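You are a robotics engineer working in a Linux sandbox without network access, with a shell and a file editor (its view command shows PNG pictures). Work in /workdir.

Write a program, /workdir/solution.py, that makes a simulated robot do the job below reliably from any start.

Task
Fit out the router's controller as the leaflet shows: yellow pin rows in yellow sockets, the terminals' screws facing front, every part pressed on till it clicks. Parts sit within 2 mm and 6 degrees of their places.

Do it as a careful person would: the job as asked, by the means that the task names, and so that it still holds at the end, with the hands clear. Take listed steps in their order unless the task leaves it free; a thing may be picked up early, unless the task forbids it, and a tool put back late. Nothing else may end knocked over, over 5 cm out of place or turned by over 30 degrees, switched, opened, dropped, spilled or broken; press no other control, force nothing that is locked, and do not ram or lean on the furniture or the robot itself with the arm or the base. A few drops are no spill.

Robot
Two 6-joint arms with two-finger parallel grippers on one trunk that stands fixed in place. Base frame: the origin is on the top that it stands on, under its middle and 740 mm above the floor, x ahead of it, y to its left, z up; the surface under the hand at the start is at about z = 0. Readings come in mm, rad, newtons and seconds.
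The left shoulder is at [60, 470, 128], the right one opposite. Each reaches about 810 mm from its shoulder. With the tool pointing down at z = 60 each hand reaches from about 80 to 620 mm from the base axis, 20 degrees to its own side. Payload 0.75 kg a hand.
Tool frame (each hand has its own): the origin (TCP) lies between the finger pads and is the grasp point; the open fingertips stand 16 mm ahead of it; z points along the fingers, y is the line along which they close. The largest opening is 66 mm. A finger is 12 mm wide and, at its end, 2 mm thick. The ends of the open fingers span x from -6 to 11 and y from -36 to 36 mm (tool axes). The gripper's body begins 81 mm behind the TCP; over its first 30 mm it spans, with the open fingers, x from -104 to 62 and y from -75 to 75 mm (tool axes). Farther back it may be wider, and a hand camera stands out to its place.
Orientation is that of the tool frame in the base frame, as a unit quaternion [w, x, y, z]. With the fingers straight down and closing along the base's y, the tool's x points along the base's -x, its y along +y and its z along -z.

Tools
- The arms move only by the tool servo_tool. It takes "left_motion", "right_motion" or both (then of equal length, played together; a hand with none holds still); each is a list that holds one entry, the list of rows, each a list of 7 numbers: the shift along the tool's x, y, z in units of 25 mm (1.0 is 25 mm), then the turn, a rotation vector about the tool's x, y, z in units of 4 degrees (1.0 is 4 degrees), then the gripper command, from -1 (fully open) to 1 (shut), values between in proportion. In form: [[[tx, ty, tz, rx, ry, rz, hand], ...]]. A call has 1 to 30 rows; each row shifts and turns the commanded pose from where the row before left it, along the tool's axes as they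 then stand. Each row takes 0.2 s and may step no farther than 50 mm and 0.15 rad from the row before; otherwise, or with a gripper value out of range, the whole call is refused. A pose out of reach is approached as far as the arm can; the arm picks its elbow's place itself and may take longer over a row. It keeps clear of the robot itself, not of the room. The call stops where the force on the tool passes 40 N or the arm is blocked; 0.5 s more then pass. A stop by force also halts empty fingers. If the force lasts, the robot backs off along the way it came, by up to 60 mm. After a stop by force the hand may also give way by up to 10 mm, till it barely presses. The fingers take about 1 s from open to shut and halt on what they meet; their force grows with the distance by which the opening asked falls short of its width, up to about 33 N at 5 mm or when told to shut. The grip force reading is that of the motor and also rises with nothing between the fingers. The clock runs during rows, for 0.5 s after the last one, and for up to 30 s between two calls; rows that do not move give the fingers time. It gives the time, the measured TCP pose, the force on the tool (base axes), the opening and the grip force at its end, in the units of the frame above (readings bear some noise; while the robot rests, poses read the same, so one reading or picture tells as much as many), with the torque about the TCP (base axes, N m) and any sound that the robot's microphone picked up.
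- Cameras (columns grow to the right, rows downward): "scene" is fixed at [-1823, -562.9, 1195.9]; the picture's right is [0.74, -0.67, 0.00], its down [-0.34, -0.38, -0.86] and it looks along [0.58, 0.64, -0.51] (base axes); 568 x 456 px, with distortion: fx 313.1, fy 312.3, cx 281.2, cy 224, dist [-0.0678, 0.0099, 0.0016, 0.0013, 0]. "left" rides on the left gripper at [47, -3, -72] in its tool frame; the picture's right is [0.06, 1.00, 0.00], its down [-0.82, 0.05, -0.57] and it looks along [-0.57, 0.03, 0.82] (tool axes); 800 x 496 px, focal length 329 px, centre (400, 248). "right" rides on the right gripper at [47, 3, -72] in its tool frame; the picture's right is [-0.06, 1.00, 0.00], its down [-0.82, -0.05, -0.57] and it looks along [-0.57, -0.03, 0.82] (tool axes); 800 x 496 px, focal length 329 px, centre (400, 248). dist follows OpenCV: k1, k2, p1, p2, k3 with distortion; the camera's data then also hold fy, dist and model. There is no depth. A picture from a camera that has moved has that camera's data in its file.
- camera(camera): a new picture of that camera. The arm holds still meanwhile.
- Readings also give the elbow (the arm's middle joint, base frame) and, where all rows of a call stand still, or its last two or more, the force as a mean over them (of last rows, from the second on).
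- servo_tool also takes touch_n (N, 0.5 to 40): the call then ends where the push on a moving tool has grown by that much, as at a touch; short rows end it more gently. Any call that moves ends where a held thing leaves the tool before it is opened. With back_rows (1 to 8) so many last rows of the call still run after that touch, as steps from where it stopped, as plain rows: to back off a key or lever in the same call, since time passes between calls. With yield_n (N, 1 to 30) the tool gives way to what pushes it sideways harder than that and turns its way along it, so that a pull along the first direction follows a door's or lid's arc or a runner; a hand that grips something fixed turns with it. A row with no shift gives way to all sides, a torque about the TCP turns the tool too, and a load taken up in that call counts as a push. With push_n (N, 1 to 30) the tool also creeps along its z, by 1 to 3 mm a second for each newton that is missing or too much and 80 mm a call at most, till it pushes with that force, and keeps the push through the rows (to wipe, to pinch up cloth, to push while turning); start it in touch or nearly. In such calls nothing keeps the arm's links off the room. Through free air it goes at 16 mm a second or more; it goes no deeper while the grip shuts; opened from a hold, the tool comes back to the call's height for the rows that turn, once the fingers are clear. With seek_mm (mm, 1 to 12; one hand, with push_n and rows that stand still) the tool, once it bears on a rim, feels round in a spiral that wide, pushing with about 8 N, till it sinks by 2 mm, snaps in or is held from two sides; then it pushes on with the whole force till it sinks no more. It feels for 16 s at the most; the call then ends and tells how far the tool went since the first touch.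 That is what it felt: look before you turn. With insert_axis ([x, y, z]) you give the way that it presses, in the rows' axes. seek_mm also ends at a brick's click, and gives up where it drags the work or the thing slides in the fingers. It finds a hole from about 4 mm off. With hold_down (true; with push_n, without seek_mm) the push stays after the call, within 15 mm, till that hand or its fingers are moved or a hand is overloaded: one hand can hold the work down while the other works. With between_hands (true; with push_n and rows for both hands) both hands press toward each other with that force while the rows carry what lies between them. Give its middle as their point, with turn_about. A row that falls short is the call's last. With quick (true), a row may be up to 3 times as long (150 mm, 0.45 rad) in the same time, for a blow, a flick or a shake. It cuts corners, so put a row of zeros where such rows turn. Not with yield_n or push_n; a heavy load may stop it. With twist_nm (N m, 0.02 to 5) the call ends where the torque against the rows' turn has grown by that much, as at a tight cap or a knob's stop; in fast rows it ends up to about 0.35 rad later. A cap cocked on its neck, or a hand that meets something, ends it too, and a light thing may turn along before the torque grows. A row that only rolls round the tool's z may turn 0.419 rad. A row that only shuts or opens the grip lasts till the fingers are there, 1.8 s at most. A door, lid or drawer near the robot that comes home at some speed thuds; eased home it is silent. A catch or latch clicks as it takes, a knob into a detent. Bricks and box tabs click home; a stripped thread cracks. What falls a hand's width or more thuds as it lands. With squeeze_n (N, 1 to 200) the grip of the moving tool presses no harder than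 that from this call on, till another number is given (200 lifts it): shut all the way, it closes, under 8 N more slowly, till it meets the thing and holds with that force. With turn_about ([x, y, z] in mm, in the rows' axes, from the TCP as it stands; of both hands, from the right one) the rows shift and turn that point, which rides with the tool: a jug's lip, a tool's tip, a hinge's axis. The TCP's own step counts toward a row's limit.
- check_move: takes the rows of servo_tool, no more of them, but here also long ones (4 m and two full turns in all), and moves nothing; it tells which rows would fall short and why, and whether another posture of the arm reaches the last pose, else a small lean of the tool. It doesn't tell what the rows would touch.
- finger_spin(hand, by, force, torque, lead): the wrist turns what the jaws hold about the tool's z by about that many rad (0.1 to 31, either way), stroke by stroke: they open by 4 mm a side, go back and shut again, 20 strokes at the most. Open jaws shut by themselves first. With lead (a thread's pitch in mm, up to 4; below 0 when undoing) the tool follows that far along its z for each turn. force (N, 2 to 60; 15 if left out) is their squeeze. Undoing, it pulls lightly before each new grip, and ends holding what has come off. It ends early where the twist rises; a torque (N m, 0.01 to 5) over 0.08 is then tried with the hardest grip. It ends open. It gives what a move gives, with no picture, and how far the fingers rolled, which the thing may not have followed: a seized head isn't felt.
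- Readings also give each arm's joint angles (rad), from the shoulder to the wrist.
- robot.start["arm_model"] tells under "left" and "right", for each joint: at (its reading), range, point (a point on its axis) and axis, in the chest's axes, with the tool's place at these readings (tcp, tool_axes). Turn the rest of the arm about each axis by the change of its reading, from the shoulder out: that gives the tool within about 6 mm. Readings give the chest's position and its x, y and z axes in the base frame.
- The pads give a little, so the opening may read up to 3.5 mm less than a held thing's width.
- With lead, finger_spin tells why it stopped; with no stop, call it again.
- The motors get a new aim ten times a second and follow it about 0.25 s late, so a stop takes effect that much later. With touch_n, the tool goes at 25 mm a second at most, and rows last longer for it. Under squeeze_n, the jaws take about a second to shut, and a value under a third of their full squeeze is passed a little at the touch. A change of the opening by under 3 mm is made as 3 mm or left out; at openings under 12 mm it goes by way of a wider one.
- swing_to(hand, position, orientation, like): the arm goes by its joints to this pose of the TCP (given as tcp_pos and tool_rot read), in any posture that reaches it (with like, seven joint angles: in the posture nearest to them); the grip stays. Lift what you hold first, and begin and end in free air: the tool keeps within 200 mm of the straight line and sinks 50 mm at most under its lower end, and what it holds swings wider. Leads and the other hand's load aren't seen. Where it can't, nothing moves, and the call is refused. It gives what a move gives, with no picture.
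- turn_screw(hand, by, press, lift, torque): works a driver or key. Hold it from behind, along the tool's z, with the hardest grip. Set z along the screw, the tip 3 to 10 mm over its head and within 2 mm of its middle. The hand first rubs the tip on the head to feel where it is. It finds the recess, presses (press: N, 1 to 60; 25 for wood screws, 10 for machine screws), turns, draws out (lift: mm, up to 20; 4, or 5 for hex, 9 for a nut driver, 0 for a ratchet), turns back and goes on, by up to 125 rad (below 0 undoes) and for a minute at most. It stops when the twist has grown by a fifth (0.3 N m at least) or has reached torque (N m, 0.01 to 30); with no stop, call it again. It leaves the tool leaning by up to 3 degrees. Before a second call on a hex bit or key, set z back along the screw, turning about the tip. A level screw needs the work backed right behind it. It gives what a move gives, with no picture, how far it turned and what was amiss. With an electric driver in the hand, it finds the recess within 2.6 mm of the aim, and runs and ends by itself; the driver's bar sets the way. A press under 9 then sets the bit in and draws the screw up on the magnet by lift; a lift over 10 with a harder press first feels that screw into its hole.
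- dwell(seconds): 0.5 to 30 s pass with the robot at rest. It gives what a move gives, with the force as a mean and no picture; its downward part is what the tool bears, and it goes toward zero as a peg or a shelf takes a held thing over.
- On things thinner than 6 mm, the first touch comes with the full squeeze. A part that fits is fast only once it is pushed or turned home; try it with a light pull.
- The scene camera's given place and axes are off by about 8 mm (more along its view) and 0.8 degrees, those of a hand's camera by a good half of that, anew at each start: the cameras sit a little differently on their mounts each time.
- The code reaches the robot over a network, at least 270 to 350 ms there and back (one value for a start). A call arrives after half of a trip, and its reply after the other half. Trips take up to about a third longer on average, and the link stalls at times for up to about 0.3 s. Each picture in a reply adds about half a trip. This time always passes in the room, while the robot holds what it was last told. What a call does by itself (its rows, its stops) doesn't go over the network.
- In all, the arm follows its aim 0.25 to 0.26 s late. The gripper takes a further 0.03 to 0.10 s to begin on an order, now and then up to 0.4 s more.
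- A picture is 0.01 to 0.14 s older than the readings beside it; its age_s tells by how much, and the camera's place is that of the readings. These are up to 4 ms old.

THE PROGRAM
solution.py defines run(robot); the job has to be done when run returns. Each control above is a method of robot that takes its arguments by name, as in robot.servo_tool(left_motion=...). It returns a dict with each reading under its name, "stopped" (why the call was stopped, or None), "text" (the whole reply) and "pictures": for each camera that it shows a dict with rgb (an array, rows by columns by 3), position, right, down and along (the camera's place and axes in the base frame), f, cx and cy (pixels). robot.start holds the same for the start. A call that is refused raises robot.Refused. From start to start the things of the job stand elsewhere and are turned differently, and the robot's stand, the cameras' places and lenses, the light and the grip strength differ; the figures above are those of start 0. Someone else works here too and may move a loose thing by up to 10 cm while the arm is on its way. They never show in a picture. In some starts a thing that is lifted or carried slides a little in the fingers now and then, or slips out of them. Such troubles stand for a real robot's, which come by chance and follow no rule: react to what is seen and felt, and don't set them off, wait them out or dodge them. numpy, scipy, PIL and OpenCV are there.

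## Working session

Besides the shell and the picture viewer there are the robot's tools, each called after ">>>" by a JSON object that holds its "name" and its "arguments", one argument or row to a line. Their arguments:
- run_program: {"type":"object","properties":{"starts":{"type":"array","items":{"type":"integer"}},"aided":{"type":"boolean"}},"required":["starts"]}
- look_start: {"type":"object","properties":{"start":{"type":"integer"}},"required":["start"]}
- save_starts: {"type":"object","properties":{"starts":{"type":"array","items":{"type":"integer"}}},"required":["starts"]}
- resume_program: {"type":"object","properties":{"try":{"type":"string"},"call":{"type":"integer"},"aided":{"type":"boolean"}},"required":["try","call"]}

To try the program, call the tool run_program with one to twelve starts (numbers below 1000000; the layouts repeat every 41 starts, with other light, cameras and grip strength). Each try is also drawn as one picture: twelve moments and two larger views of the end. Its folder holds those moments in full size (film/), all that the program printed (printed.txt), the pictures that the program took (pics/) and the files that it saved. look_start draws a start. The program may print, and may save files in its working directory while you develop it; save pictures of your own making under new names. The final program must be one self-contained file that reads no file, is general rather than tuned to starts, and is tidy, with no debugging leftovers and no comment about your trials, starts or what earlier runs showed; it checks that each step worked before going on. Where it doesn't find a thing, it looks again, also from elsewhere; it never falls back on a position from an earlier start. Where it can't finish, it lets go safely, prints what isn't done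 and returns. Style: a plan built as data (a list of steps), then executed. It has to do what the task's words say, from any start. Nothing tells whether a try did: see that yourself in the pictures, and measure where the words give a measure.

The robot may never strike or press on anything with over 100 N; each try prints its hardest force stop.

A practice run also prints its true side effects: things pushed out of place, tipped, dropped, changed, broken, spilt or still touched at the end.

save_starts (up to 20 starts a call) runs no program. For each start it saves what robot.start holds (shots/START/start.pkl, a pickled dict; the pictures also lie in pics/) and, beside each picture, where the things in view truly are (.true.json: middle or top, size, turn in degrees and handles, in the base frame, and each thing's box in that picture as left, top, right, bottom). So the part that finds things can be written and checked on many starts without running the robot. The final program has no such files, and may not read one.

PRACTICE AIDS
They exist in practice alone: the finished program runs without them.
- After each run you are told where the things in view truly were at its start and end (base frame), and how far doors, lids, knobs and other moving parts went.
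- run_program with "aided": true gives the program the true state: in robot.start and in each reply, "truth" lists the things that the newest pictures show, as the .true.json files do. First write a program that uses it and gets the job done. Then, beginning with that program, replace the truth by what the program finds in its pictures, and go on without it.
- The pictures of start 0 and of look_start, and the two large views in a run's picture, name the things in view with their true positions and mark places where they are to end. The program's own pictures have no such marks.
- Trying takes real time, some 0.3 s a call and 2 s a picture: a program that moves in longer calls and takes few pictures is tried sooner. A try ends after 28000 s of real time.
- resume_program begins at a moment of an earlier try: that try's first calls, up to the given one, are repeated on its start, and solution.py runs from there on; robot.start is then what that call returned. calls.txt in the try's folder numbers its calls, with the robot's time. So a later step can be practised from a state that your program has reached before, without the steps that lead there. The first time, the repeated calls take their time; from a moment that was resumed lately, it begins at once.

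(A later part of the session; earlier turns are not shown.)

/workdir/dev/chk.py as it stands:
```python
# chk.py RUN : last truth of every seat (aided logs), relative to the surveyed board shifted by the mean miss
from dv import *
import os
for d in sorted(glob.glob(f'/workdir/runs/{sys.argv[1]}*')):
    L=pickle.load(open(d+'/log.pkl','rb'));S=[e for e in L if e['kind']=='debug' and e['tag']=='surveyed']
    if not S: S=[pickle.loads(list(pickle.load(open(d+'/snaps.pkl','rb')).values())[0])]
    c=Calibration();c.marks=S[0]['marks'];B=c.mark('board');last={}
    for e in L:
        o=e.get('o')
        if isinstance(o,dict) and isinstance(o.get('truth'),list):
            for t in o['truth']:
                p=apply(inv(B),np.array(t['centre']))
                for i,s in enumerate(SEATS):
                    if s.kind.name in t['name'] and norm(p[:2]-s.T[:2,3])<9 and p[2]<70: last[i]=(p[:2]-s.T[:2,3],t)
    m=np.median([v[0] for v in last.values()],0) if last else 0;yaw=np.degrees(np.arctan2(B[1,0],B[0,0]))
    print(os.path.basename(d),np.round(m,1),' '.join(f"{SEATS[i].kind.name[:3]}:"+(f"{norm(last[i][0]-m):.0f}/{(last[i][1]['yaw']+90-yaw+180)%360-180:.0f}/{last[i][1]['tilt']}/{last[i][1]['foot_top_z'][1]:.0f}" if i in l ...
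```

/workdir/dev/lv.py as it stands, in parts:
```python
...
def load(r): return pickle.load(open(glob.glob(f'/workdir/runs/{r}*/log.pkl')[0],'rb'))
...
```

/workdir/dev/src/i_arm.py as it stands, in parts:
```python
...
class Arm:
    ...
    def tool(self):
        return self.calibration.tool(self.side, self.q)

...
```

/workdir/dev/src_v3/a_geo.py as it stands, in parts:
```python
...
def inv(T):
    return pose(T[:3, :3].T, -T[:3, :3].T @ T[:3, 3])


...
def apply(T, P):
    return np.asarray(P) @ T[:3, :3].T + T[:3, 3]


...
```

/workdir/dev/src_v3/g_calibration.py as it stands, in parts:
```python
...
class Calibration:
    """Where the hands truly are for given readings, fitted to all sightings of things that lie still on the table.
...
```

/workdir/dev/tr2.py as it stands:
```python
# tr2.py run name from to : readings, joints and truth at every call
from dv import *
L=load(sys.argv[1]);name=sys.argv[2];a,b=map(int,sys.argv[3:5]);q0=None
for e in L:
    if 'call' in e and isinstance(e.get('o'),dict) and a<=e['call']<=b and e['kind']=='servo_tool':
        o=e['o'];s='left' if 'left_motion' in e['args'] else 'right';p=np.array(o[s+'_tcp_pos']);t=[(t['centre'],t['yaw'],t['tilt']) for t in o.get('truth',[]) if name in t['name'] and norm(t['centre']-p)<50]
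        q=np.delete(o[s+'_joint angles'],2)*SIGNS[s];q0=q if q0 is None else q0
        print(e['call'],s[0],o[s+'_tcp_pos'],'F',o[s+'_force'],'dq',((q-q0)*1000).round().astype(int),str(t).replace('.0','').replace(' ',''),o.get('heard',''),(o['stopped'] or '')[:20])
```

>>> {"name": "run_program", "arguments": {
  "starts": [1,2,4,6,7,8],
  "aided": true
}}

```text
start 1: the program ran to its end; ended at 1568 s after 682 calls; force stops 2, the hardest at 43 N; side effects: none; picture: runs/022_start1/film.png
truly, at the start (base frame, mm): stepper driver middle [318.0, 17.0, 7.0], turned 100.0 degrees; processor module middle [324.0, 157.0, 18.0], turned -39.0 degrees; fuse middle [299.0, 301.0, 2.0], turned 44.0 degrees; motor terminal middle [322.0, 105.0, 21.0], turned -117.0 degrees; cover middle [97.0, -255.0, 8.0], turned 147.0 degrees; fan middle [319.0, -274.0, 14.0], turned -85.0 degrees; speed knob middle [400.0, -179.0, 9.0], turned -1.0 degrees; controller leaflet middle [550.0, -163.0, 133.0], turned -86.0 degrees
truly, at the end (base frame, mm): stepper driver middle [301.0, -146.0, 23.0], turned -90.0 degrees; processor module middle [262.0, -92.0, 20.0], turned -90.0 degrees; motor terminal middle [217.0, -120.0, 22.0], turned -90.0 degrees; motor terminal middle [217.0, -32.0, 22.0], turned -89.0 degrees; motor terminal middle [217.0, -76.0, 22.0], turned -89.0 degrees; power terminal middle [217.0, -166.0, 22.0], turned -90.0 degrees; cover middle [283.0, -100.0, 50.0], turned -90.0 degrees; fan middle [283.0, -100.0, 59.0], turned -89.0 degrees; speed knob middle [262.0, -174.0, 55.0], turned -80.0 degrees; stop pin middle [280.0, -658.0, 26.0], turned -90.0 degrees; rest button middle [225.0, -658.0, 21.0], turned -90.0 degrees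; heel post middle [335.0, -680.0, 31.0], turned -90.0 degrees; controller leaflet middle [550.0, -163.0, 133.0], turned -86.0 degrees; stop pin middle [280.0, -710.0, 26.0], turned -90.0 degrees; rest button middle [225.0, -710.0, 21.0], turned -90.0 degrees; heel post middle [335.0, -740.0, 31.0], turned -90.0 degrees
 0.92 px 1.11 gain 1.059999942779541 moved [0.0, -0.0, 0.0, 0.0, 0.0, 0.0]
668 gauge miss [-0.82, -0.03, 18.72] worst 0.85 tilt 0.03
671 board edges 0.73 covered True moved [0.5, 0.1, 0.2, -0.0, -0.0, -0.0]
671 inspect knob trust 0.53 share 0.92 px 0.79 gain 1.0499999523162842 moved [0.0, 0.0, 0.0, 0.0, -0.0, 0.0]
671 gauge miss [-0.1, -0.73, 10.05] worst 0.76 tilt 0.1
674 board edges 0.75 covered True moved [0.4, -0.2, 0.3, -0.0, -0.0, -0.1]
674 inspect knob trust 0.54 share 0.92 px 0.81 gain 1.0299999713897705 moved [0.0, 0.0, 0.0, 0.0, -0.0, 0.0]
674 gauge miss [-0.11, -0.7, 10.04] worst 0.72 tilt 0.01
675 pressed force 9 clicks 0 z 75.62
676 pressed force 16 clicks 0 z 70.59
677 pressed force 23 clicks 1 z 69.51
680 SEATED clicked True
681 board edges 0.68 covered True moved [1.6, -2.5, 0.3, 0.1, -0.3, -0.4]
681 check knob trust 0.80 share 1.00 moved [0.0, -0.2, 0.2, -0.3, 0.2, -0.0]
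681 STANDS knob stands [0.25, -0.23, -0.26]
Done: fit the speed knob.
calls 682 real 1419 cpu 178
############################################################################################################################################################################################################################################################################################################################################################################################################################################################################################################################################################################################################################################################################################################################################################################################################################################################################################################################################################################################################################################################################################################################################################################################################################################################################################################################################################################################################################################################################################################################################################

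start 2: the program ran to its end; ended at 1515 s after 653 calls; force stops 2, the hardest at 40 N; side effects: none; picture: runs/022_start2/film.png
truly, at the start (base frame, mm): stepper driver middle [303.0, 145.0, 17.0], turned 0.0 degrees; stepper driver middle [375.0, 198.0, 7.0], turned 176.0 degrees; stepper driver middle [395.0, 157.0, 11.0], turned -150.0 degrees; processor module middle [140.0, 141.0, 8.0], turned -131.0 degrees; motor terminal middle [303.0, 105.0, 21.0], turned -83.0 degrees; motor terminal middle [257.0, 193.0, 21.0], turned -65.0 degrees; motor terminal middle [231.0, 137.0, 21.0], turned -60.0 degrees; cover middle [223.0, -286.0, 8.0], turned 7.0 degrees; fan middle [396.0, -263.0, 14.0], turned 132.0 degrees; controller leaflet middle [560.0, -71.0, 133.0], turned -88.0 degrees
truly, at the end (base frame, mm): stepper driver middle [301.0, -146.0, 23.0], turned -89.0 degrees; motor terminal middle [217.0, -120.0, 22.0], turned -90.0 degrees; motor terminal middle [217.0, -32.0, 22.0], turned -89.0 degrees; motor terminal middle [217.0, -76.0, 22.0], turned -90.0 degrees; power terminal middle [217.0, -166.0, 22.0], turned -90.0 degrees; cover middle [283.0, -100.0, 50.0], turned -90.0 degrees; fan middle [283.0, -100.0, 59.0], turned -179.0 degrees; speed knob middle [262.0, -174.0, 55.0], turned 139.0 degrees; stop pin middle [280.0, -658.0, 26.0], turned -90.0 degrees; rest button middle [225.0, -658.0, 21.0], turned -90.0 degrees; heel post middle [335.0, -680.0, 31.0], turned -90.0 degrees; stop pin middle [280.0, -710.0, 26.0], turned -90.0 degrees; rest button middle [225.0, -710.0, 21.0], turned -90.0 degrees; heel post middle [335.0, -740.0, 31.0], turned -90.0 degrees; stop pin middle [280.0, -762.0, 26.0],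 turned -90.0 degrees
.59 share 0.92 px 0.85 gain 1.0299999713897705 moved [0.0, 0.0, 0.0, 0.0, 0.0, 0.0]
640 gauge miss [2.46, 1.7, 35.1] worst 3.08 tilt 0.06
642 board edges 0.71 covered True moved [0.1, -0.1, 0.2, 0.0, -0.0, 0.0]
642 inspect knob trust 0.54 share 0.92 px 0.98 gain 1.0399999618530273 moved [0.0, 0.0, 0.0, 0.0, 0.0, 0.0]
642 gauge miss [-0.21, 1.17, 18.65] worst 1.22 tilt 0.05
645 board edges 0.7 covered True moved [-0.1, -0.1, -0.2, -0.0, 0.0, -0.0]
645 inspect knob trust 0.54 share 0.92 px 1.03 gain 1.0499999523162842 moved [0.0, 0.0, 0.0, 0.0, -0.0, 0.0]
645 gauge miss [0.22, 0.16, 9.34] worst 0.29 tilt 0.04
646 pressed force 9 clicks 0 z 74.58
647 pressed force 16 clicks 0 z 70.55
648 pressed force 23 clicks 1 z 69.15
651 SEATED clicked True
652 board edges 0.8 covered True moved [0.1, -0.7, 0.3, 0.1, -0.2, -0.1]
652 check knob trust 0.76 share 1.00 moved [0.2, 0.4, 0.7, -0.2, 0.7, -0.0]
652 STANDS knob stands [0.72, -0.72, -0.24]
Done: fit the speed knob.
calls 653 real 1356 cpu 172
###################################################################################################################################################################################################################################################################################################################################################################################################################################################################################################################################################################################################################################################################################################################################################################################################################################################################################################################################################################################################################################################################################################################################################################################################################################################################################################################################################################################################################################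#########################################################################################################################

start 4: the program ran to its end; ended at 1423 s after 617 calls; force stops 4, the hardest at 43 N; side effects: none; picture: runs/022_start4/film.png
truly, at the start (base frame, mm): stepper driver middle [423.0, -96.0, 11.0], turned 53.0 degrees; processor module middle [198.0, 355.0, 8.0], turned 166.0 degrees; fuse middle [395.0, -185.0, 2.0], turned 91.0 degrees; motor terminal middle [255.0, 159.0, 21.0], turned -69.0 degrees; motor terminal middle [240.0, 233.0, 21.0], turned -60.0 degrees; motor terminal middle [298.0, 156.0, 21.0], turned -66.0 degrees; power terminal middle [238.0, -47.0, 16.0], turned 127.0 degrees; cover middle [81.0, -170.0, 8.0], turned 147.0 degrees; fan middle [258.0, -272.0, 14.0], turned 131.0 degrees; speed knob middle [423.0, -320.0, 9.0], turned -128.0 degrees; controller leaflet middle [559.0, -33.0, 133.0], turned -96.0 degrees
truly, at the end (base frame, mm): stepper driver middle [301.0, -4.0, 23.0], turned -90.0 degrees; stepper driver middle [301.0, -96.0, 24.0], turned -89.0 degrees; stepper driver middle [301.0, -50.0, 23.0], turned -90.0 degrees; cover middle [283.0, -50.0, 50.0], turned -90.0 degrees; fan middle [283.0, -50.0, 59.0], turned -180.0 degrees; speed knob middle [262.0, -124.0, 55.0], turned -158.0 degrees; stop pin middle [280.0, -608.0, 26.0], turned -90.0 degrees; rest button middle [225.0, -608.0, 21.0], turned -90.0 degrees; heel post middle [335.0, -630.0, 31.0], turned -90.0 degrees; stop pin middle [280.0, -660.0, 26.0], turned -90.0 degrees; rest button middle [225.0, -660.0, 21.0], turned -90.0 degrees; heel post middle [335.0, -690.0, 31.0], turned -90.0 degrees;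 stop pin middle [280.0, -712.0, 26.0], turned -90.0 degrees; rest button middle [225.0, -712.0, 21.0], turned -90.0 degrees
.92 px 0.64 gain 1.0499999523162842 moved [-0.0, 0.0, 0.0, -0.0, 0.0, 0.0]
604 gauge miss [-2.43, 0.83, 34.13] worst 2.64 tilt 0.18
606 board edges 0.58 covered True moved [0.2, -0.1, 0.1, 0.1, -0.0, -0.0]
606 inspect knob trust 0.53 share 0.92 px 0.7 gain 1.0399999618530273 moved [0.0, 0.0, 0.0, -0.0, 0.0, 0.0]
606 gauge miss [-0.59, -0.58, 17.88] worst 0.84 tilt 0.08
609 board edges 0.64 covered True moved [0.3, -0.4, -0.2, -0.2, -0.1, -0.1]
609 inspect knob trust 0.60 share 0.92 px 0.79 gain 1.0299999713897705 moved [-0.0, 0.0, 0.0, -0.0, 0.0, -0.0]
609 gauge miss [-0.12, 0.25, 8.96] worst 0.29 tilt 0.07
610 pressed force 9 clicks 0 z 74.32
611 pressed force 16 clicks 0 z 71.11
612 pressed force 23 clicks 1 z 69.99
615 SEATED clicked True
616 board edges 0.7 covered True moved [1.7, -1.4, 1.0, 0.1, -0.3, -0.3]
616 check knob trust 0.72 share 1.00 moved [-0.0, 0.3, 0.6, -0.5, 0.9, -0.0]
616 STANDS knob stands [0.56, -1.08, 0.02]
Done: fit the speed knob.
calls 617 real 1296 cpu 161
############################################################################################################################################################################################################################################################################################################################################################################################################################################################################################################################################################################################################################################################################################################################################################################################################################################################################################################################################################################################################################################################################################################################################################################################################################################################################################################################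################################################################################################################################################################################################################################

start 6: the program ran to its end; ended at 1495 s after 634 calls; force stops 1, the hardest at 43 N; side effects: none; picture: runs/022_start6/film.png
truly, at the start (base frame, mm): stepper driver middle [452.0, 339.0, 11.0], turned 36.0 degrees; stepper driver middle [375.0, 236.0, 17.0], turned 8.0 degrees; stepper driver middle [421.0, 387.0, 11.0], turned 160.0 degrees; processor module middle [425.0, 248.0, 12.0], turned -36.0 degrees; relay middle [282.0, 216.0, 18.0], turned 50.0 degrees; motor terminal middle [322.0, 274.0, 21.0], turned -79.0 degrees; motor terminal middle [302.0, 339.0, 21.0], turned -101.0 degrees; motor terminal middle [358.0, 283.0, 21.0], turned -66.0 degrees; power terminal middle [269.0, 160.0, 9.0], turned 114.0 degrees; cover middle [145.0, -144.0, 8.0], turned 62.0 degrees; fan middle [427.0, 140.0, 14.0], turned -77.0 degrees; speed knob middle [441.0, -159.0, 9.0], turned 45.0 degrees; heel post middle [385.0, -530.0, 31.0], turned -90.0 degrees; stop pin middle [330.0, -560.0, 26.0], turned -90.0 degrees; heel post middle [385.0, -590.0, 31.0], turned -90.0 degrees; stop pin middle [330.0, -612.0, 26.0], turned -90.0 degrees
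truly, at the end (base frame, mm): processor module middle [312.0, 59.0, 20.0], turned -90.0 degrees; motor terminal middle [267.0, 74.0, 22.0], turned -90.0 degrees; motor terminal middle [267.0, 30.0, 22.0], turned -89.0 degrees; cover middle [333.0, 50.0, 50.0], turned -90.0 degrees; fan middle [333.0, 50.0, 59.0], turned -89.0 degrees; speed knob middle [312.0, -24.0, 55.0], turned -35.0 degrees; rest button middle [275.0, -508.0, 21.0], turned -90.0 degrees; stop pin middle [330.0, -508.0, 26.0], turned -90.0 degrees; heel post middle [385.0, -530.0, 31.0], turned -90.0 degrees; rest button middle [275.0, -560.0, 21.0], turned -90.0 degrees; stop pin middle [330.0, -560.0, 26.0], turned -90.0 degrees; heel post middle [385.0, -590.0, 31.0], turned -90.0 degrees; rest button middle [275.0, -612.0, 21.0], turned -90.0 degrees; stop pin middle [330.0, -612.0, 26.0], turned -90.0 degrees
re 0.92 px 1.0 gain 1.0399999618530273 moved [-0.0, -0.0, -0.0, 0.0, 0.0, 0.0]
621 gauge miss [-1.44, -0.53, 31.17] worst 1.6 tilt 0.16
623 board edges 0.74 covered True moved [-0.1, 0.2, 0.1, 0.0, 0.0, -0.0]
623 inspect knob trust 0.50 share 0.92 px 1.07 gain 1.0499999523162842 moved [0.0, -0.0, 0.0, 0.0, 0.0, 0.0]
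623 gauge miss [-0.2, 0.62, 18.91] worst 0.66 tilt 0.05
626 board edges 0.73 covered True moved [0.1, -0.2, 0.2, -0.1, -0.1, -0.0]
626 inspect knob trust 0.51 share 0.92 px 1.09 gain 1.059999942779541 moved [0.0, -0.0, 0.0, -0.0, 0.0, 0.0]
626 gauge miss [-0.0, 0.11, 12.31] worst 0.18 tilt 0.03
627 pressed force 9 clicks 0 z 83.31
628 pressed force 16 clicks 0 z 73.28
629 pressed force 23 clicks 1 z 72.2
632 SEATED clicked True
633 board edges 0.73 covered True moved [1.8, 0.2, 2.8, -0.1, -0.1, 0.0]
633 check knob trust 0.74 share 1.00 moved [-0.1, -0.2, 0.4, -0.4, 0.7, -0.0]
633 STANDS knob stands [0.36, -0.66, -0.44]
Done: fit the speed knob.
calls 634 real 1356 cpu 194
############################################################################################################################################################################################################################################################################################################################################################################################################################################################################################################################################################################################################################################################################################################################################################################################################################################################################################################################################################################################################################################################################################################################################################################################################################################################################################################################################################################################################################################################################################################################################################

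start 7: the program ran to its end; ended at 1360 s after 590 calls; force stops 2, the hardest at 41 N; side effects: none; picture: runs/022_start7/film.png
truly, at the start (base frame, mm): stepper driver middle [185.0, 384.0, 11.0], turned -93.0 degrees; stepper driver middle [237.0, 69.0, 7.0], turned 13.0 degrees; stepper driver middle [336.0, 130.0, 17.0], turned -87.0 degrees; processor module middle [421.0, 234.0, 14.0], turned -27.0 degrees; relay middle [461.0, 345.0, 8.0], turned 116.0 degrees; fuse middle [431.0, 281.0, 2.0], turned -162.0 degrees; motor terminal middle [348.0, 335.0, 21.0], turned -71.0 degrees; motor terminal middle [261.0, 330.0, 16.0], turned -92.0 degrees; motor terminal middle [359.0, 223.0, 21.0], turned -75.0 degrees; power terminal middle [257.0, 144.0, 16.0], turned -107.0 degrees; cover middle [324.0, -301.0, 8.0], turned -4.0 degrees; fan middle [467.0, -16.0, 14.0], turned 75.0 degrees; speed knob middle [346.0, -189.0, 9.0], turned -142.0 degrees; heel post middle [385.0, -530.0, 31.0], turned -90.0 degrees; stop pin middle [330.0, -560.0, 26.0], turned -90.0 degrees; heel post middle [385.0, -590.0, 31.0], turned -90.0 degrees
truly, at the end (base frame, mm): cover middle [333.0, 50.0, 50.0], turned -90.0 degrees; fan middle [333.0, 50.0, 59.0], turned 90.0 degrees; rest button middle [275.0, -508.0, 21.0], turned -90.0 degrees; stop pin middle [330.0, -508.0, 26.0], turned -90.0 degrees; heel post middle [385.0, -530.0, 31.0], turned -90.0 degrees; rest button middle [275.0, -560.0, 21.0], turned -90.0 degrees; stop pin middle [330.0, -560.0, 26.0], turned -90.0 degrees; heel post middle [385.0, -590.0, 31.0], turned -90.0 degrees; rest button middle [275.0, -612.0, 21.0], turned -90.0 degrees; stop pin middle [330.0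, -612.0, 26.0], turned -90.0 degrees
ob trust 0.73 share 0.93 px 0.37 gain 0.9900000095367432 moved [-0.0, -0.0, -0.0, -0.0, 0.0, 0.0]
577 gauge miss [0.78, -0.2, 31.92] worst 0.82 tilt 0.09
579 board edges 0.71 covered True moved [0.0, -0.0, 0.2, 0.0, -0.0, 0.0]
579 inspect knob trust 0.73 share 0.93 px 0.49 gain 1.0 moved [-0.0, -0.0, -0.0, -0.0, 0.0, 0.0]
579 gauge miss [0.27, 0.29, 17.66] worst 0.44 tilt 0.08
582 board edges 0.71 covered True moved [-0.0, -0.2, -0.2, -0.0, 0.0, 0.0]
582 inspect knob trust 0.69 share 0.93 px 0.68 gain 0.9900000095367432 moved [-0.0, 0.0, -0.0, -0.0, 0.0, 0.0]
582 gauge miss [0.04, 0.14, 8.53] worst 0.16 tilt 0.14
583 pressed force 9 clicks 0 z 76.3
584 pressed force 16 clicks 0 z 72.92
585 pressed force 23 clicks 1 z 70.46
588 SEATED clicked True
589 board edges 0.78 covered True moved [0.5, 0.4, 2.6, 0.3, -0.2, 0.0]
589 check knob trust 0.77 share 1.00 moved [0.0, 0.3, 0.4, 0.1, 0.5, 0.0]
589 STANDS knob stands [0.45, -0.5, 0.08]
Done: fit the speed knob.
calls 590 real 1249 cpu 173
###################################################################################################################################################################################################################################################################################################################################################################################################################################################################################################################################################################################################################################################################################################################################################################################################################################################################################################################################################################################################################################################################################################################################################################################################################################################################################################################################################################################################################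#########################################################################################################################################

start 8: the program ran to its end; ended at 1487 s after 633 calls; force stops 4, the hardest at 42 N; side effects: none; picture: runs/022_start8/film.png
truly, at the start (base frame, mm): stepper driver middle [264.0, 212.0, 17.0], turned -117.0 degrees; stepper driver middle [376.0, 64.0, 11.0], turned 21.0 degrees; processor module middle [425.0, 196.0, 8.0], turned 84.0 degrees; cover middle [197.0, -320.0, 8.0], turned -16.0 degrees; fan middle [100.0, -102.0, 14.0], turned -95.0 degrees; speed knob middle [361.0, -310.0, 9.0], turned -28.0 degrees; controller leaflet middle [518.0, -97.0, 133.0], turned -91.0 degrees
truly, at the end (base frame, mm): motor terminal middle [167.0, -26.0, 22.0], turned -90.0 degrees; motor terminal middle [167.0, -70.0, 22.0], turned -91.0 degrees; motor terminal middle [167.0, 18.0, 22.0], turned -90.0 degrees; power terminal middle [167.0, -116.0, 22.0], turned -90.0 degrees; cover middle [233.0, -50.0, 50.0], turned -90.0 degrees; fan middle [233.0, -50.0, 59.0], turned -90.0 degrees; stop pin middle [230.0, -608.0, 26.0], turned -90.0 degrees; heel post middle [285.0, -630.0, 31.0], turned -90.0 degrees; stop pin middle [230.0, -660.0, 26.0], turned -90.0 degrees; heel post middle [285.0, -690.0, 31.0], turned -90.0 degrees; stop pin middle [230.0, -712.0, 26.0], turned -90.0 degrees; controller leaflet middle [518.0, -97.0, 133.0], turned -91.0 degrees
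3 px 0.44 gain 1.0099999904632568 moved [0.0, 0.0, 0.0, 0.0, -0.0, -0.0]
620 gauge miss [-0.05, 2.14, 35.21] worst 2.15 tilt 0.12
622 board edges 0.77 covered True moved [0.1, -0.1, 0.0, -0.1, -0.0, -0.0]
622 inspect knob trust 0.66 share 0.93 px 0.57 gain 1.0099999904632568 moved [0.0, 0.0, 0.0, 0.0, -0.0, -0.0]
622 gauge miss [-1.08, -0.52, 18.89] worst 1.21 tilt 0.04
625 board edges 0.78 covered True moved [0.1, -0.0, 0.2, -0.0, -0.0, -0.0]
625 inspect knob trust 0.60 share 0.93 px 0.67 gain 1.0499999523162842 moved [0.0, 0.0, 0.0, 0.0, 0.0, 0.0]
625 gauge miss [-0.26, -0.13, 11.43] worst 0.33 tilt 0.08
626 pressed force 9 clicks 0 z 78.4
627 pressed force 16 clicks 0 z 71.69
628 pressed force 23 clicks 1 z 70.21
631 SEATED clicked True
632 board edges 0.73 covered True moved [0.3, -1.4, 0.6, 0.0, -0.4, -0.1]
632 check knob trust 0.66 share 1.00 moved [0.2, -0.2, 0.5, -0.6, 0.2, -0.0]
632 STANDS knob stands [0.48, -0.24, -0.56]
Done: fit the speed knob.
calls 633 real 1378 cpu 172
#########################################################################################################################################################################################################################################################################################################################################################################################################################################################################################################################################################################################################################################################################################################################################################################################################################################################################################################################################################################################################################################################################################################################################################################################################################################################################################################################################################################################################################################################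###################################################################################################
```

```bash
cd /workdir/dev; python3 chk.py 022; python3 sm.py 022 | sed -E 's/ \[[a-z]{3} -?[0-9.]+ [0-3]\]//g; s/ !calls.*//' | tr '\n' ';' | sed 's/;==/\n==/g'
```

```text
022_start1 [-3.1  1. ] dri:0/0/1/34 dri:0/0/0/34 dri:0/0/0/34 mod:0/0/0/27 rel:0/-179/1/36 fus:1/0/1/31 mot:0/1/0/33 mot:0/1/0/33 mot:0/0/0/33 pow:0/0/0/33 cov:0/0/0/57 fan:0/1/0/73 kno:0/10/0/64
022_start2 [6.  1.1] dri:0/0/0/34 dri:0/0/0/34 dri:0/1/0/34 mod:0/0/3/30 rel:0/-180/1/36 fus:1/0/1/31 mot:1/1/0/33 mot:0/0/0/33 mot:0/0/0/33 pow:1/0/0/33 cov:0/0/0/57 fan:0/-89/0/73 kno:0/-131/0/64
022_start4 [-0.4  0.3] dri:0/-0/0/34 dri:0/-0/0/34 dri:0/1/1/35 mod:1/-0/0/27 rel:0/-0/0/35 fus:1/-179/0/31 mot:1/-0/0/33 mot:0/-0/0/33 mot:0/1/0/33 pow:1/-0/0/33 cov:0/-0/0/57 fan:0/-90/0/73 kno:1/-68/0/64
022_start6 [-6.4 -0.5] dri:0/0/0/34 dri:0/0/0/35 dri:0/1/0/34 mod:1/0/0/27 rel:1/-180/4/37 fus:0/1/0/31 mot:0/1/0/33 mot:0/0/0/33 mot:0/1/0/33 pow:0/0/0/33 cov:0/0/0/57 fan:0/1/0/73 kno:0/55/0/64
022_start7 [-4.9  4.7] dri:1/0/3/35 dri:0/1/2/34 dri:0/0/0/34 mod:1/0/0/27 rel:0/-180/3/36 fus:1/-180/1/31 mot:1/0/0/33 mot:0/0/0/33 mot:0/0/0/33 pow:1/0/0/33 cov:0/0/0/57 fan:0/-180/0/73 kno:1/-73/0/64
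022_start8 [-3.1 -0.9] dri:0/0/1/34 dri:0/1/0/34 dri:0/1/0/34 mod:1/0/0/27 rel:0/-180/1/36 fus:0/0/1/31 mot:0/0/0/33 mot:0/0/0/33 mot:0/-1/0/33 pow:0/0/0/33 cov:0/0/0/57 fan:0/0/0/73 kno:0/-18/0/64
== 022_start1;28 driver[187,216,12]/179 l 36pass 53seat g3 F23 ok ;71 driver[283,235,11]/179 l 80pass 97seat g3 F23 ok ;116 driver[324,13,7]/100 l 128pass 143seat g3 F23 ok  !module is not where it was.;163 module[274,184,20]/0 l 171seat 190tamp g0 F23 ok ;209 power[244,-36,15]/91 r 219put;226 relay[147,-18,6]/89 l 236pass 250seat g4 F23 ok ;270 fuse[305,300,2]/86 l 278pass !grip on fuse is not right. 293pass !grip on fuse is not right. 309pass !grip on fuse is not right. 326put;335 fuse[148,-3,2]/89 l 343pass !grip on fuse is not right. 360pass !grip on fuse is not right. 377pass 393seat g3 F23 ok ;415 motor[233,164,24]/0 l 423seat g3 F16 ok ;439 motor[325,103,24]/0 l 450seat g4 F23 ok ;471 motor[280,133,24]/0 l 480seat g4 F16 ok ;499 power[116,61,8]/89 l 510pass 524seat g10 F16 ok ;592 cover[100,-259,4]/0 r 600seat g5 F23 ok ;626 fan[324,-278,11]/0 r 634seat g3 F23 ok  [fan 0.7 5];654 knob[405,-182,12]/0 r 663seat g4 F23 ok 
== 022_start2;28 driver[372,197,9]/100 l 36pass 50seat g3 F23 ok ;68 driver[299,144,18]/99 l 77pass 92seat g4 F23 ok ;114 driver[391,155,12]/177 l 124pass 140seat g3 F23 ok ;159 module[136,140,8]/0 l 167seat 182tamp g0 F16 ok ;198 relay[171,-120,9]/90 l 209pass 232seat g11 F23 ok  !fuse is not where it was.;284 fuse[161,103,3]/87 l 292pass 307seat !fuse has slid in fingers. 329seat !fuse has slid in fingers. 342put;352 fuse[211,58,11]/89 l 360pass !grip on fuse is not right. 374pass 390seat g6 F23 ok ;423 motor[253,191,23]/0 l 431seat g4 F16 ok ;451 motor[227,136,23]/0 l 459seat g3 F16 ok ;476 motor[299,104,23]/0 l 484seat g3 F16 ok ;503 power[114,-43,5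]/90 l 512pass 528seat g3 F23 ok ;568 cover[215,-288,6]/0 r 577seat g4 F23 ok ;600 fan[390,-265,11]/0 r 609seat g3 F23 ok ;627 knob[430,-373,11]/0 r 637seat g3 F23 ok 
== 022_start4;28 driver[166,296,14]/180 l 36pass 53seat g3 F16 ok ;70 driver[425,-97,12]/179 r 78pass !left arm does not reach. 85pass 104seat 120tamp g0 F16 ok ;137 driver[144,73,12]/178 l 145pass !driver is not as expected. !While backing off, driver is not in hand as expected. 153pass 172seat g4 F23 ok  [dri 1.7 5];196 power[240,-50,17]/90 l 206put;212 module[196,354,9]/0 l 220seat 251tamp g0 F23 ok ;270 relay[144,257,9]/90 l 278pass 295seat g9 F23 ok ;340 fuse[397,-187,4]/86 r 348pass 371seat g3 F16 ok ;394 motor[296,155,22]/0 l 402seat g3 F16 ok ;419 motor[253,159,22]/0 l 427seat g3 F16 ok ;443 motor[238,232,22]/0 l 451seat g3 F16 ok ;470 power[120,89,6]/90 l 479pass 494seat g3 F16 ok  [fus 0.1 4];533 cover[83,-175,5]/0 r 541seat g4 F23 ok ;564 fan[261,-274,12]/0 r 572seat g4 F23 ok ;593 knob[426,-320,13]/0 r 601seat g3 F23 ok 
== 022_start6;28 driver[381,236,18]/98 l 36pass 58seat g3 F16 ok  !driver is not where it was.;76 driver[498,369,12]/179 l 84pass 99seat 118tamp g0 F9 ok ;134 driver[458,339,12]/179 l 142pass !driver is not as expected. 151pass !driver is not as expected. 160pass 176seat !driver is not in hand as expected. !While backing off, driver is not in hand as expected. 181put;188 driver[177,33,13]/55 l !driver is not as expected.;194 driver[177,31,10]/0 l 202seat g3 F23 ok ;220 module[432,248,13]/38 l 229seat g3 F23 ok  [mod 1.8 4];246 relay[289,216,18]/89 l 254pass 269seat g4 F16 ok  [rel 0.2 4];288 fuse[184,167,0]/86 l 296pass 310seat !fuse is not in hand as expected. 332seat !fuse has slid in fingers. 347put;356 fuse[181,33,4]/86 l 368pass 383seat g3 F23 ok ;406 motor[307,340,21]/0 l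 414seat g3 F23 ok ;432 motor[329,274,21]/0 l 440seat g3 F16 ok ;457 motor[364,283,22]/0 l 465seat g3 F16 ok ;482 power[276,160,10]/92 l 492pass 509seat g3 F16 ok  [rel -1.0 5] [rel 0.3 4];554 cover[152,-144,7]/0 r 562seat g3 F23 ok ;583 fan[436,140,12]/0 l 591seat g3 F23 ok ;609 knob[446,-160,14]/0 r 618seat g3 F23 ok 
== 022_start7;28 driver[243,65,7]/99 l 36pass 59seat g3 F16 ok ;75 driver[191,380,11]/179 l 83pass !driver is not as expected. !While backing off, driver is not in hand as expected. 94pass !driver is not as expected. 103pass 122seat g3 F16 ok ;138 driver[342,125,18]/100 l 146pass 160seat g3 F16 ok ;177 module[429,229,14]/19 l 185seat 201tamp g0 F23 ok ;218 relay[467,340,10]/89 l 227pass 242seat g7 F23 ok ;271 fuse[439,276,3]/87 l 282pass 297seat g3 F16 ok  [fus 1.9 4];319 power[264,140,16]/91 l 327put;333 motor[269,326,15]/91 l 341pass 356seat g3 F23 ok ;373 motor[366,219,21]/0 l 381seat g3 F16 ok ;398 motor[355,330,22]/0 l 406seat g3 F16 ok ;425 power[178,-0,5]/91 l 434pass 451seat g7 F9 ok  [rel -0.7 4];510 cover[326,-305,6]/0 r 518seat g3 F29 ok ;539 fan[475,-24,11]/0 r 549seat g3 F23 ok ;566 knob[349,-192,13]/0 r 574seat g3 F23 ok 
== 022_start8;28 driver[259,161,19]/99 l 36pass !grip on driver is not right. 55pass 79seat g3 F16 ok ;96 driver[210,180,19]/100 l 105pass 120seat g3 F23 ok ;138 driver[380,63,13]/179 l 149pass 165seat g3 F23 ok ;183 module[429,196,11]/0 l 191seat 246tamp g0 F23 ok ;263 relay[123,138,11]/91 l 271pass 295seat g4 F23 ok ;317 fuse[173,70,4]/87 l 326pass 342seat g4 F23 ok  [fus -0.1 4];368 motor[213,135,24]/0 l 376seat g5 F16 ok ;403 motor[220,229,24]/0 l 411seat g3 F16 ok ;427 motor[177,213,18]/91 l 435pass 451seat g7 F16 ok ;498 power[175,117,22]/0 l 506seat g5 F16 ok ;551 cover[199,-321,6]/0 r 559seat g3 F23 ok ;579 fan[103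,-101,10]/0 r 587seat g4 F23 ok ;608 knob[362,-311,12]/0 r 617seat g3 F23 ok ;
```

```bash
cd /workdir/dev; python3 sm.py 022_start1 270 326; python3 tr2.py 022_start1 fuse 276 310 | cut -c1-160
```

```text
270 examine fuse t0.89 s1.00 [-0.1,-0.2,-0.5,3.1,-2.3,2.3]
270 PICK fuse left cost 2.22 at [305,300,2] tilt 86.28 width 19.0 opening 33.0 lean 5.79
272 close_in fuse t0.91 s1.00 [0.4,-0.7,-1.2,2.1,0.4,1.4]
274 close_in fuse t0.92 s1.00 [0,-0.1,-0.4,0.9,0.2,0.2]
276 gripped opening 18.1 width 19.0 miss [0.13,-0.68,0.15]
278 inspect fuse t0.93 s0.91 px 0.12 gain 1.0 [0.1,0,-0.2,0.3,-0.9,-0.2]
278 PASS fuse right cost 0.49 width 4.7 opening 18.7
280 inspect fuse t0.84 s0.91 px 1.37 gain 1.0 [0,0,0,-0,0,0]
282 close_in fuse t0.76 s1.00 [5.5,2.2,-3.5,-0.5,7.4,0.2]
284 close_in fuse t0.80 s1.00 [0.3,0.3,-0.4,-0,0.4,-0]
286 close_in fuse t0.77 s1.00 [-0.8,0,-1.3,-0.1,0.2,0.4]
288 gripped opening 0.0 width 4.7 miss [-0.38,-0.66,0.71]
Backing off: the grip on the fuse is not right.
293 inspect fuse t0.85 s0.91 px 0.87 gain 1.0 [0,0,0,0,0,0]
293 PASS fuse right cost 0.49 width 4.7 opening 18.7
297 inspect fuse t0.70 s0.91 px 1.97 gain 1.0499999523162842 [-0,0,0,0,0,0]
299 close_in fuse t0.75 s1.00 [3.4,-2.1,-7.4,-0.5,7.2,0.4]
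301 close_in fuse t0.87 s1.00 [-0.2,0.4,-0.2,-0.3,0.8,0.1]
303 close_in fuse t0.79 s1.00 [0.3,-0.4,0.4,-0,0.7,1.4]
305 gripped opening 0.0 width 4.7 miss [-0.66,-0.94,-0.38]
Backing off: the grip on the fuse is not right.
309 inspect fuse t0.73 s0.91 px 2.36 gain 1.0499999523162842 [-0,0,0,0,0,0]
309 PASS fuse right cost 1.99 width 4.7 opening 18.7
312 inspect fuse t0.85 s0.92 px 2.48 gain 1.1699999570846558 [0.5,0.1,-0,0.1,2.3,-0.4]
314 close_in fuse t0.67 s1.00 [2.2,2.3,-6.1,-4.7,-1.6,-0.5]
316 close_in fuse t0.58 s1.00 [0,-1,-0.4,-0.3,-0,1]
318 close_in fuse t0.80 s1.00 [3,0.2,0.3,0.5,-1.1,-0.1]
321 gripped opening 0.0 width 4.7 miss [0.65,-0.29,-0.09]
Backing off: the grip on the fuse is not right.
326 inspect fuse t0.80 s0.92 px 0.82 gain 1.0199999809265137 [-0,-0,-0,-0,-0,-0]
326 PUT fuse left place [140.5,-0.1,2.9,-0.8,91.3,0.2]
276 l [304.2, 298.9, 16.9] F [-0.3, -0.7, -0.1] dq [0 0 0 0 0 0] [([299,301,3],44,87)]  
277 l [305.7, 298.7, 53.6] F [1.7, -2.7, -1.4] dq [  0 -84 -52  -2 136   2] [([300,301,40],44,87)]  
279 l [292.6, 11.8, 162.0] F [7.8, -6.6, 0.5] dq [ -117   733 -1288 -1171  1042  1538] [([284,6,155],-58,23)]  
281 r [266.1, -17.1, 227.6] F [0.1, 1.5, -0.2] dq [ 1794   174  -964   -94   455 -1059] []  
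283 r [269.1, -10.9, 204.1] F [-1.7, -1.9, -1.2] dq [ 1840   260 -1021  -211   518  -972] []  
285 r [271.8, -7.4, 188.4] F [-2.4, -6.9, -5.1] dq [ 1840   281 -1002  -220   485  -961] [([283,6,155],-58,23)]  
287 r [275.9, -2.1, 173.5] F [0.4, 4.6, 1.3] dq [1834  309 -995 -222  452 -956] [([283,6,155],-58,23)]  
288 r [276.1, -1.8, 173.5] F [2.6, 6.3, 1.9] dq [1834  309 -995 -220  448 -958] [([283,6,155],-58,23)]  
289 r [276.1, -1.8, 173.5] F [-0.1, 0.0, -1.1] dq [1834  309 -995 -220  448 -958] [([283,6,155],-58,23)]  
290 r [267.6, -8.7, 208.8] F [2.0, 5.2, 1.3] dq [ 1847   270 -1053  -218   548  -954] []  
291 l [292.2, 12.0, 162.2] F [1.3, -0.8, 0.5] dq [ -117   729 -1283 -1173  1040  1536] [([283,6,155],-58,23)]  
292 l [292.4, 12.2, 186.9] F [-6.4, 6.6, -2.6] dq [ -117   707 -1328 -1180  1068  1468] [([283,7,180],-58,24)]  
294 r [230.3, -219.0, 269.3] F [-0.5, 1.1, -1.8] dq [1611 -231 -656  -54  921 -958] []  
295 r [276.9, -385.9, 268.2] F [2.5, 0.6, 1.3] dq [ 990 -447 -456  -35  960  231] []  
296 l [265.0, -74.8, 172.2] F [0.7, -5.8, -0.1] dq [-705  333 -864  551  -28 -837] [([266,-78,157],37,46)]  
298 r [298.9, -124.7, 214.3] F [-1.1, -2.0, -2.1] dq [1253   64 -608  770  611 -375] []  
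300 r [294.7, -111.3, 199.4] F [1.3, -0.5, -1.4] dq [1285  173 -702  759  703 -359] []  
302 r [287.6, -99.8, 188.0] F [0.4, 1.3, -2.0] dq [1316  195 -693  768  672 -357] [([266,-78,157],37,46)]  
304 r [280.8, -92.9, 176.9] F [2.5, 1.5, -0.5] dq [1339  211 -679  773  649 -342] [([266,-78,157],37,46)]  
305 r [280.6, -92.9, 177.0] F [0.6, 1.3, -2.0] dq [1340  211 -679  773  649 -342] [([266,-78,157],37,46)]  
306 r [280.6, -93.0, 177.1] F [2.7, 3.5, 1.3] dq [1340  211 -679  773  649 -342] [([266,-78,158],37,46)]  
307 r [297.7, -113.2, 204.6] F [-4.5, -2.9, -4.3] dq [1276  192 -744  756  752 -321] []  
308 l [264.8, -74.5, 173.4] F [0.5, -2.6, 0.5] dq [-705  330 -862  550  -32 -839] [([266,-78,158],37,46)]  
310 r [277.5, -385.1, 268.5] F [0.7, 1.5, 2.3] dq [ 986 -442 -459  -28  963  219] []  
```

```bash
cd /workdir/dev; cat ov.py | head -40; python3 ov.py 022_start1 c200 280 286 304 302; python3 - <<'EOF'
import pickle,glob
for d in sorted(glob.glob('/workdir/runs/022*'))+sorted(glob.glob('/workdir/runs/018*')):
    L=pickle.load(open(d+'/log.pkl','rb'))
    print(d[-10:],[(e['call'],e['opening'],e['miss'].round(1).tolist()) for e in L if e['kind']=='debug' and e['tag']=='gripped' and e['width']<6])
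EOF
```

```text
# ov.py run sel... : overlays of debug entries. sel = call number or tag[:name]
from dv import *
def entries(run):
    L=load(run);d=glob.glob(f'/workdir/runs/{run}*')[0];S=[e for e in L if e['kind']=='debug' and e['tag']=='surveyed']
    if not S:
        c=pickle.loads(next(iter(pickle.load(open(d+'/snaps.pkl','rb')).values())));S=[c['scene']]
    F=sorted((f for f in glob.glob(d+'/pics/*.png') if '/000_' not in f),key=lambda f:int(f.split('/')[-1].split('_')[0]));C=[e['call'] for e in L if e['kind']=='camera']
    return L,dict(zip(C,F[-len(C):])),(S[0] if S else None)
def shot_of(d,e,S):
    f=d[e['call']];s=Shot(e['side'],e['q'],e['opening'],cv2.imread(f)[::-1,::-1,::-1]);s.develop(S['greys'][e['side']]);s.tool=e['tool'];s.camera=e['camera'];s.bodies=e['bodies']
    if s.bodies is not None: s.hidden=s.covered(s.bodies,1).astype(np.uint8)
    return s
if __name__=='__main__':
    L,d,S=entries(sys.argv[1]);mode=sys.argv[2];ims=[];D=[e for e in L if e['kind']=='debug' and 'camera' in e]
    for sel in sys.argv[3:]:
        t,*n=sel.split(':');E=[e for e in D if (str(e['call'])==t or e['tag']==t) and (not n or n[0] in e.get('name','board'))]
        for call in sorted({e['call'] for e in E}):
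            es=[e for e in E if e['call']==call];s=shot_of(d,es[0],S);items=[(KINDS[e['name']].shape if 'name' in e else ASSEMBLY if e.get('covered') else BOARD,e['T']) for e in es if 'T' in e];txt=f"{call} {es[0]['tag']} {es[0].get('trust',0):.2f}"
            if mode[0]=='c':
                items=items[::-1];txt=f"{call} {es[-1]['tag']} {es[-1].get('trust',0):.2f}";n=int(mode[1:] or 260);p=project(apply(inv(s.camera)@items[0][1],items[0][0].points));r=np.ptp(p,axis=0).max()/2+18
                ims.append(cv2.resize(draw(s.image,items,s.camera,n/2/r,crop=r,blockers=Solids(s.bodies),txt=txt),(n,n),interpolation=cv2.INTER_AREA))
            elif not items: ims.append(cv2.resize(bgr(s.image,.8),None,fx=float(mode),fy=float(mode)))
            else: ims.append(draw(s.image,items,s.camera,float(mode),blockers=Solids(s.bodies),crop=False,txt=txt))
    out('o',ims,min(len(ims),1560//int(mode[1:] or 260) if mode[0]=='c' else max(1,int(2/float(mode)))))
022_start1 [(288, 0.0, [-0.4, -0.7, 0.7]), (305, 0.0, [-0.7, -0.9, -0.4]), (321, 0.0, [0.7, -0.3, -0.1]), (356, 0.0, [-0.2, 0.5, 0.8]), (373, 0.0, [0.6, 0.1, 0.2]), (389, 4.2, [0.5, -1.3, 0.0])]
022_start2 [(303, 4.1, [-0.1, -0.7, -1.0]), (370, 0.0, [-0.7, 0.4, -0.5]), (386, 4.2, [-0.9, -0.1, -0.2])]
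022_start4 [(359, 4.3, [0.2, -0.6, 0.5])]
022_start6 [(306, 4.1, [-0.8, 0.1, -0.1]), (379, 4.3, [1.1, 0.4, 0.9])]
022_start7 [(293, 4.2, [-0.4, -0.3, 0.1])]
022_start8 [(338, 4.0, [0.5, 0.2, -0.0])]
018_start0 [(283, 4.2, [-1.0, -0.5, -0.1])]
018_start3 [(276, 4.2, [0.0, 0.2, -0.4])]
018_start5 [(260, 4.3, [-0.4, 0.1, -0.5]), (310, 3.0, [0.7, -0.2, -0.7]), (325, 4.3, [-0.5, -1.2, -0.1])]
```

View /tmp/v/o.png

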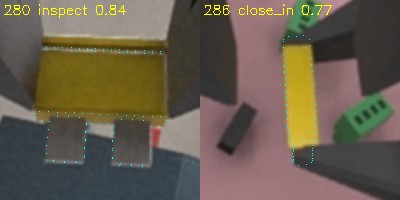

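```bash
cd /workdir/dev; python3 - <<'EOF'
from dv import *
for run in ('022_start1','022_start2','022_start6'):
    L=load(run)
    R={e['call']:e for e in L if 'o' in e and 'call' in e}
    S=[e for e in L if e['kind']=='debug' and e['tag']=='surveyed'][0]
    c=Calibration();c.terms=S['terms']
    for e in L:
        if e['kind']=='debug' and e['tag']=='PASS': side=e['side']
        if e['kind']=='debug' and e['tag']=='close_in': T=e['T'];ci=e
        if e['kind']=='debug' and e['tag']=='follow': q=e['q']
        if e['kind']=='debug' and e['tag']=='gripped' and e['width']<6:
            o=R[e['call']]['o'];tool=c.tool(side,q);H=inv(tool)@T
            print(run,e['call'],o[side+'_opening'],o[side+'_grip_force'],'top in tool',apply(H,np.array([0,0,19.])).round(1),'z',H[:3,2].round(2),'y',H[:3,1].round(2), 'cam dist',apply(inv(ci['camera']),T[:3,3]).round())
EOF
```

```text
022_start1 288 0.0 25.8 top in tool [3.  0.7 8.8] z [-0. -0. -1.] y [ 1.    0.01 -0.  ] cam dist [  1.  30. 123.]
022_start1 305 0.0 25.5 top in tool [3.3 1.  9.9] z [-0. -0. -1.] y [-1.  0.  0.] cam dist [  1.  32. 121.]
022_start1 321 0.0 25.7 top in tool [1.9 0.3 9.6] z [ 0. -0. -1.] y [1. 0. 0.] cam dist [  1.  32. 122.]
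022_start1 356 0.0 25.7 top in tool [ 2.8 -0.6  8.7] z [ 0.  0. -1.] y [-1. -0. -0.] cam dist [  0.  31. 122.]
022_start1 373 0.0 26.1 top in tool [ 2.  -0.1  9.3] z [ 0.  0. -1.] y [-1.  0. -0.] cam dist [ -0.  31. 122.]
022_start1 389 4.2 33.3 top in tool [2.1 1.3 9.5] z [-0. -0. -1.] y [ 1. -0. -0.] cam dist [ -1.  31. 122.]
022_start2 303 4.1 32.7 top in tool [ 2.7  0.6 10.5] z [ 0.  0. -1.] y [-1.    0.01 -0.  ] cam dist [  2.  30. 119.]
022_start2 370 0.0 24.6 top in tool [ 3.3 -0.4 10. ] z [-0. -0. -1.] y [ 1.  0. -0.] cam dist [  2.  30. 119.]
022_start2 386 4.2 33.6 top in tool [3.5 0.2 9.7] z [-0.  0. -1.] y [-1.   -0.01  0.  ] cam dist [  2.  28. 118.]
022_start6 306 4.1 33.3 top in tool [ 3.4 -0.2  9.6] z [-0.  0. -1.] y [-1.  0.  0.] cam dist [  2.  29. 119.]
022_start6 379 4.3 32.9 top in tool [ 1.5 -0.4  8.6] z [ 0.  0. -1.] y [ 1. -0.  0.] cam dist [  1.  28. 119.]
```

```bash
cd /workdir/dev; python3 ov.py 022_start1 c310 282 284 286 303 387 ; cat src/e_find.py; sed -n 1,200p src/c_vision.py | sed -n '/^class Shot/,$p'
```

```text
# ---------------------------------------------------------------- finding things in a picture

class Shot:
    """A picture from one hand's camera, with that arm's joint readings."""

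    def __init__(self, side, q, opening, rgb):
        self.side, self.q, self.opening, self.rgb = side, q, opening, rgb
        self.image = self.index = self.tool = self.camera = self.bodies = self.hidden = None
        self.plain = np.ones((HEIGHT, WIDTH), np.float32)

    def develop(self, grey):
        self.image = cv2.GaussianBlur(self.rgb.astype(np.float32) * (128 / grey).astype(np.float32), (0, 0), .6)
        self.index = colour_index(self.image)

    def place(self, tool, mount, others=NOTHING):
        """Set where the picture was taken from, and which bodies besides the fingers stand in the view."""
        self.tool, self.camera = tool, tool @ mount
        self.bodies = np.concatenate([apply(tool, finger_outline(self.opening)), others])
        self.hidden = self.covered(self.bodies, 1).astype(np.uint8)

    def fit(self, shape, T, covariance, reaches, others=NOTHING, start=None):
        return fit(shape, T, covariance, self.image, self.camera, Solids(np.concatenate([self.bodies, others])),
                   self.plain, reaches, start)

    def pixels(self, points):
        return project(apply(inv(self.camera), points))

    def ground(self, pixels, height):
        """Where the sight lines through these pixels meet a level plane."""
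        rays = sight_lines(np.asarray(pixels, float)) @ self.camera[:3, :3].T
        return self.camera[:3, 3] + rays * (height - self.camera[2, 3]) / np.minimum(rays[..., 2:], -.05)

    def covered(self, corners, grow=0):
        """Mask of the pixels that these bodies cover."""
        mask = np.zeros((HEIGHT, WIDTH), np.uint8)
        for body in apply(inv(self.camera), np.reshape(corners, (-1, 8, 3))):
            front, behind = body[body[:, 2] > 3], body[body[:, 2] <= 3]
            if len(front):
                cuts = [a + (b - a) * (a[2] - 3) / (a[2] - b[2]) for a in front for b in behind]
                outline = np.clip(project(np.array([*front, *cuts])), -2e4, 2e4).round().astype(np.int32)
                cv2.fillConvexPoly(mask, cv2.convexHull(outline), 1)
        return cv2.dilate(mask, np.ones((2 * grow + 1, 2 * grow + 1), np.uint8)) > 0


def find_plate(shots, suits, size, height, turns, near=-100., far=700.):
    """The best place for a level rectangle of one colour: its pose on the table, and how well it matches."""
    pitch, corner = 4., np.array([-100., -600.])
    grid = np.stack(np.meshgrid(np.arange(200), np.arange(300), indexing='ij'), -1) * pitch + corner
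    total, count = 0, 0
    for shot in shots:
        points = apply(inv(shot.camera), np.dstack([grid, np.full(grid.shape[:2], height)]))
        at = project(points)
        seen = in_frame(at) & (points[..., 2] > 20) & (sample(shot.hidden, at, cv2.INTER_NEAREST) == 0)
        total, count = total + (2 * sample(cv2.blur(suits[shot.index], (3, 3)), at) - 1) * seen, count + seen
    plan = (total / np.maximum(count, 1)).astype(np.float32)
    reach = int(norm(np.array(size)) / 2 / pitch) + 6
    cells = np.stack(np.meshgrid(*[np.arange(-reach, reach + 1)] * 2, indexing='ij'), -1) * pitch
    best = (-1., None)
    for turn in turns:
        outside = (np.abs(cells @ rz(turn)[:2, :2]) - np.array(size) / 2).max(2)
        inner, ring = outside < 0, (outside > 0) & (outside < 20)
        score = cv2.filter2D(plan, -1, (inner * 1. - ring) / (inner.sum() + ring.sum()), borderType=cv2.BORDER_CONSTANT)
        score[(grid[..., 0] < near) | (grid[..., 0] > far)] = -.5
        cell = np.unravel_index(score.argmax(), score.shape)
        if score[cell] > best[0]:
            best = (float(score[cell]), pose(rz(turn), (*grid[cell], 0)))
    return best[::-1]
```

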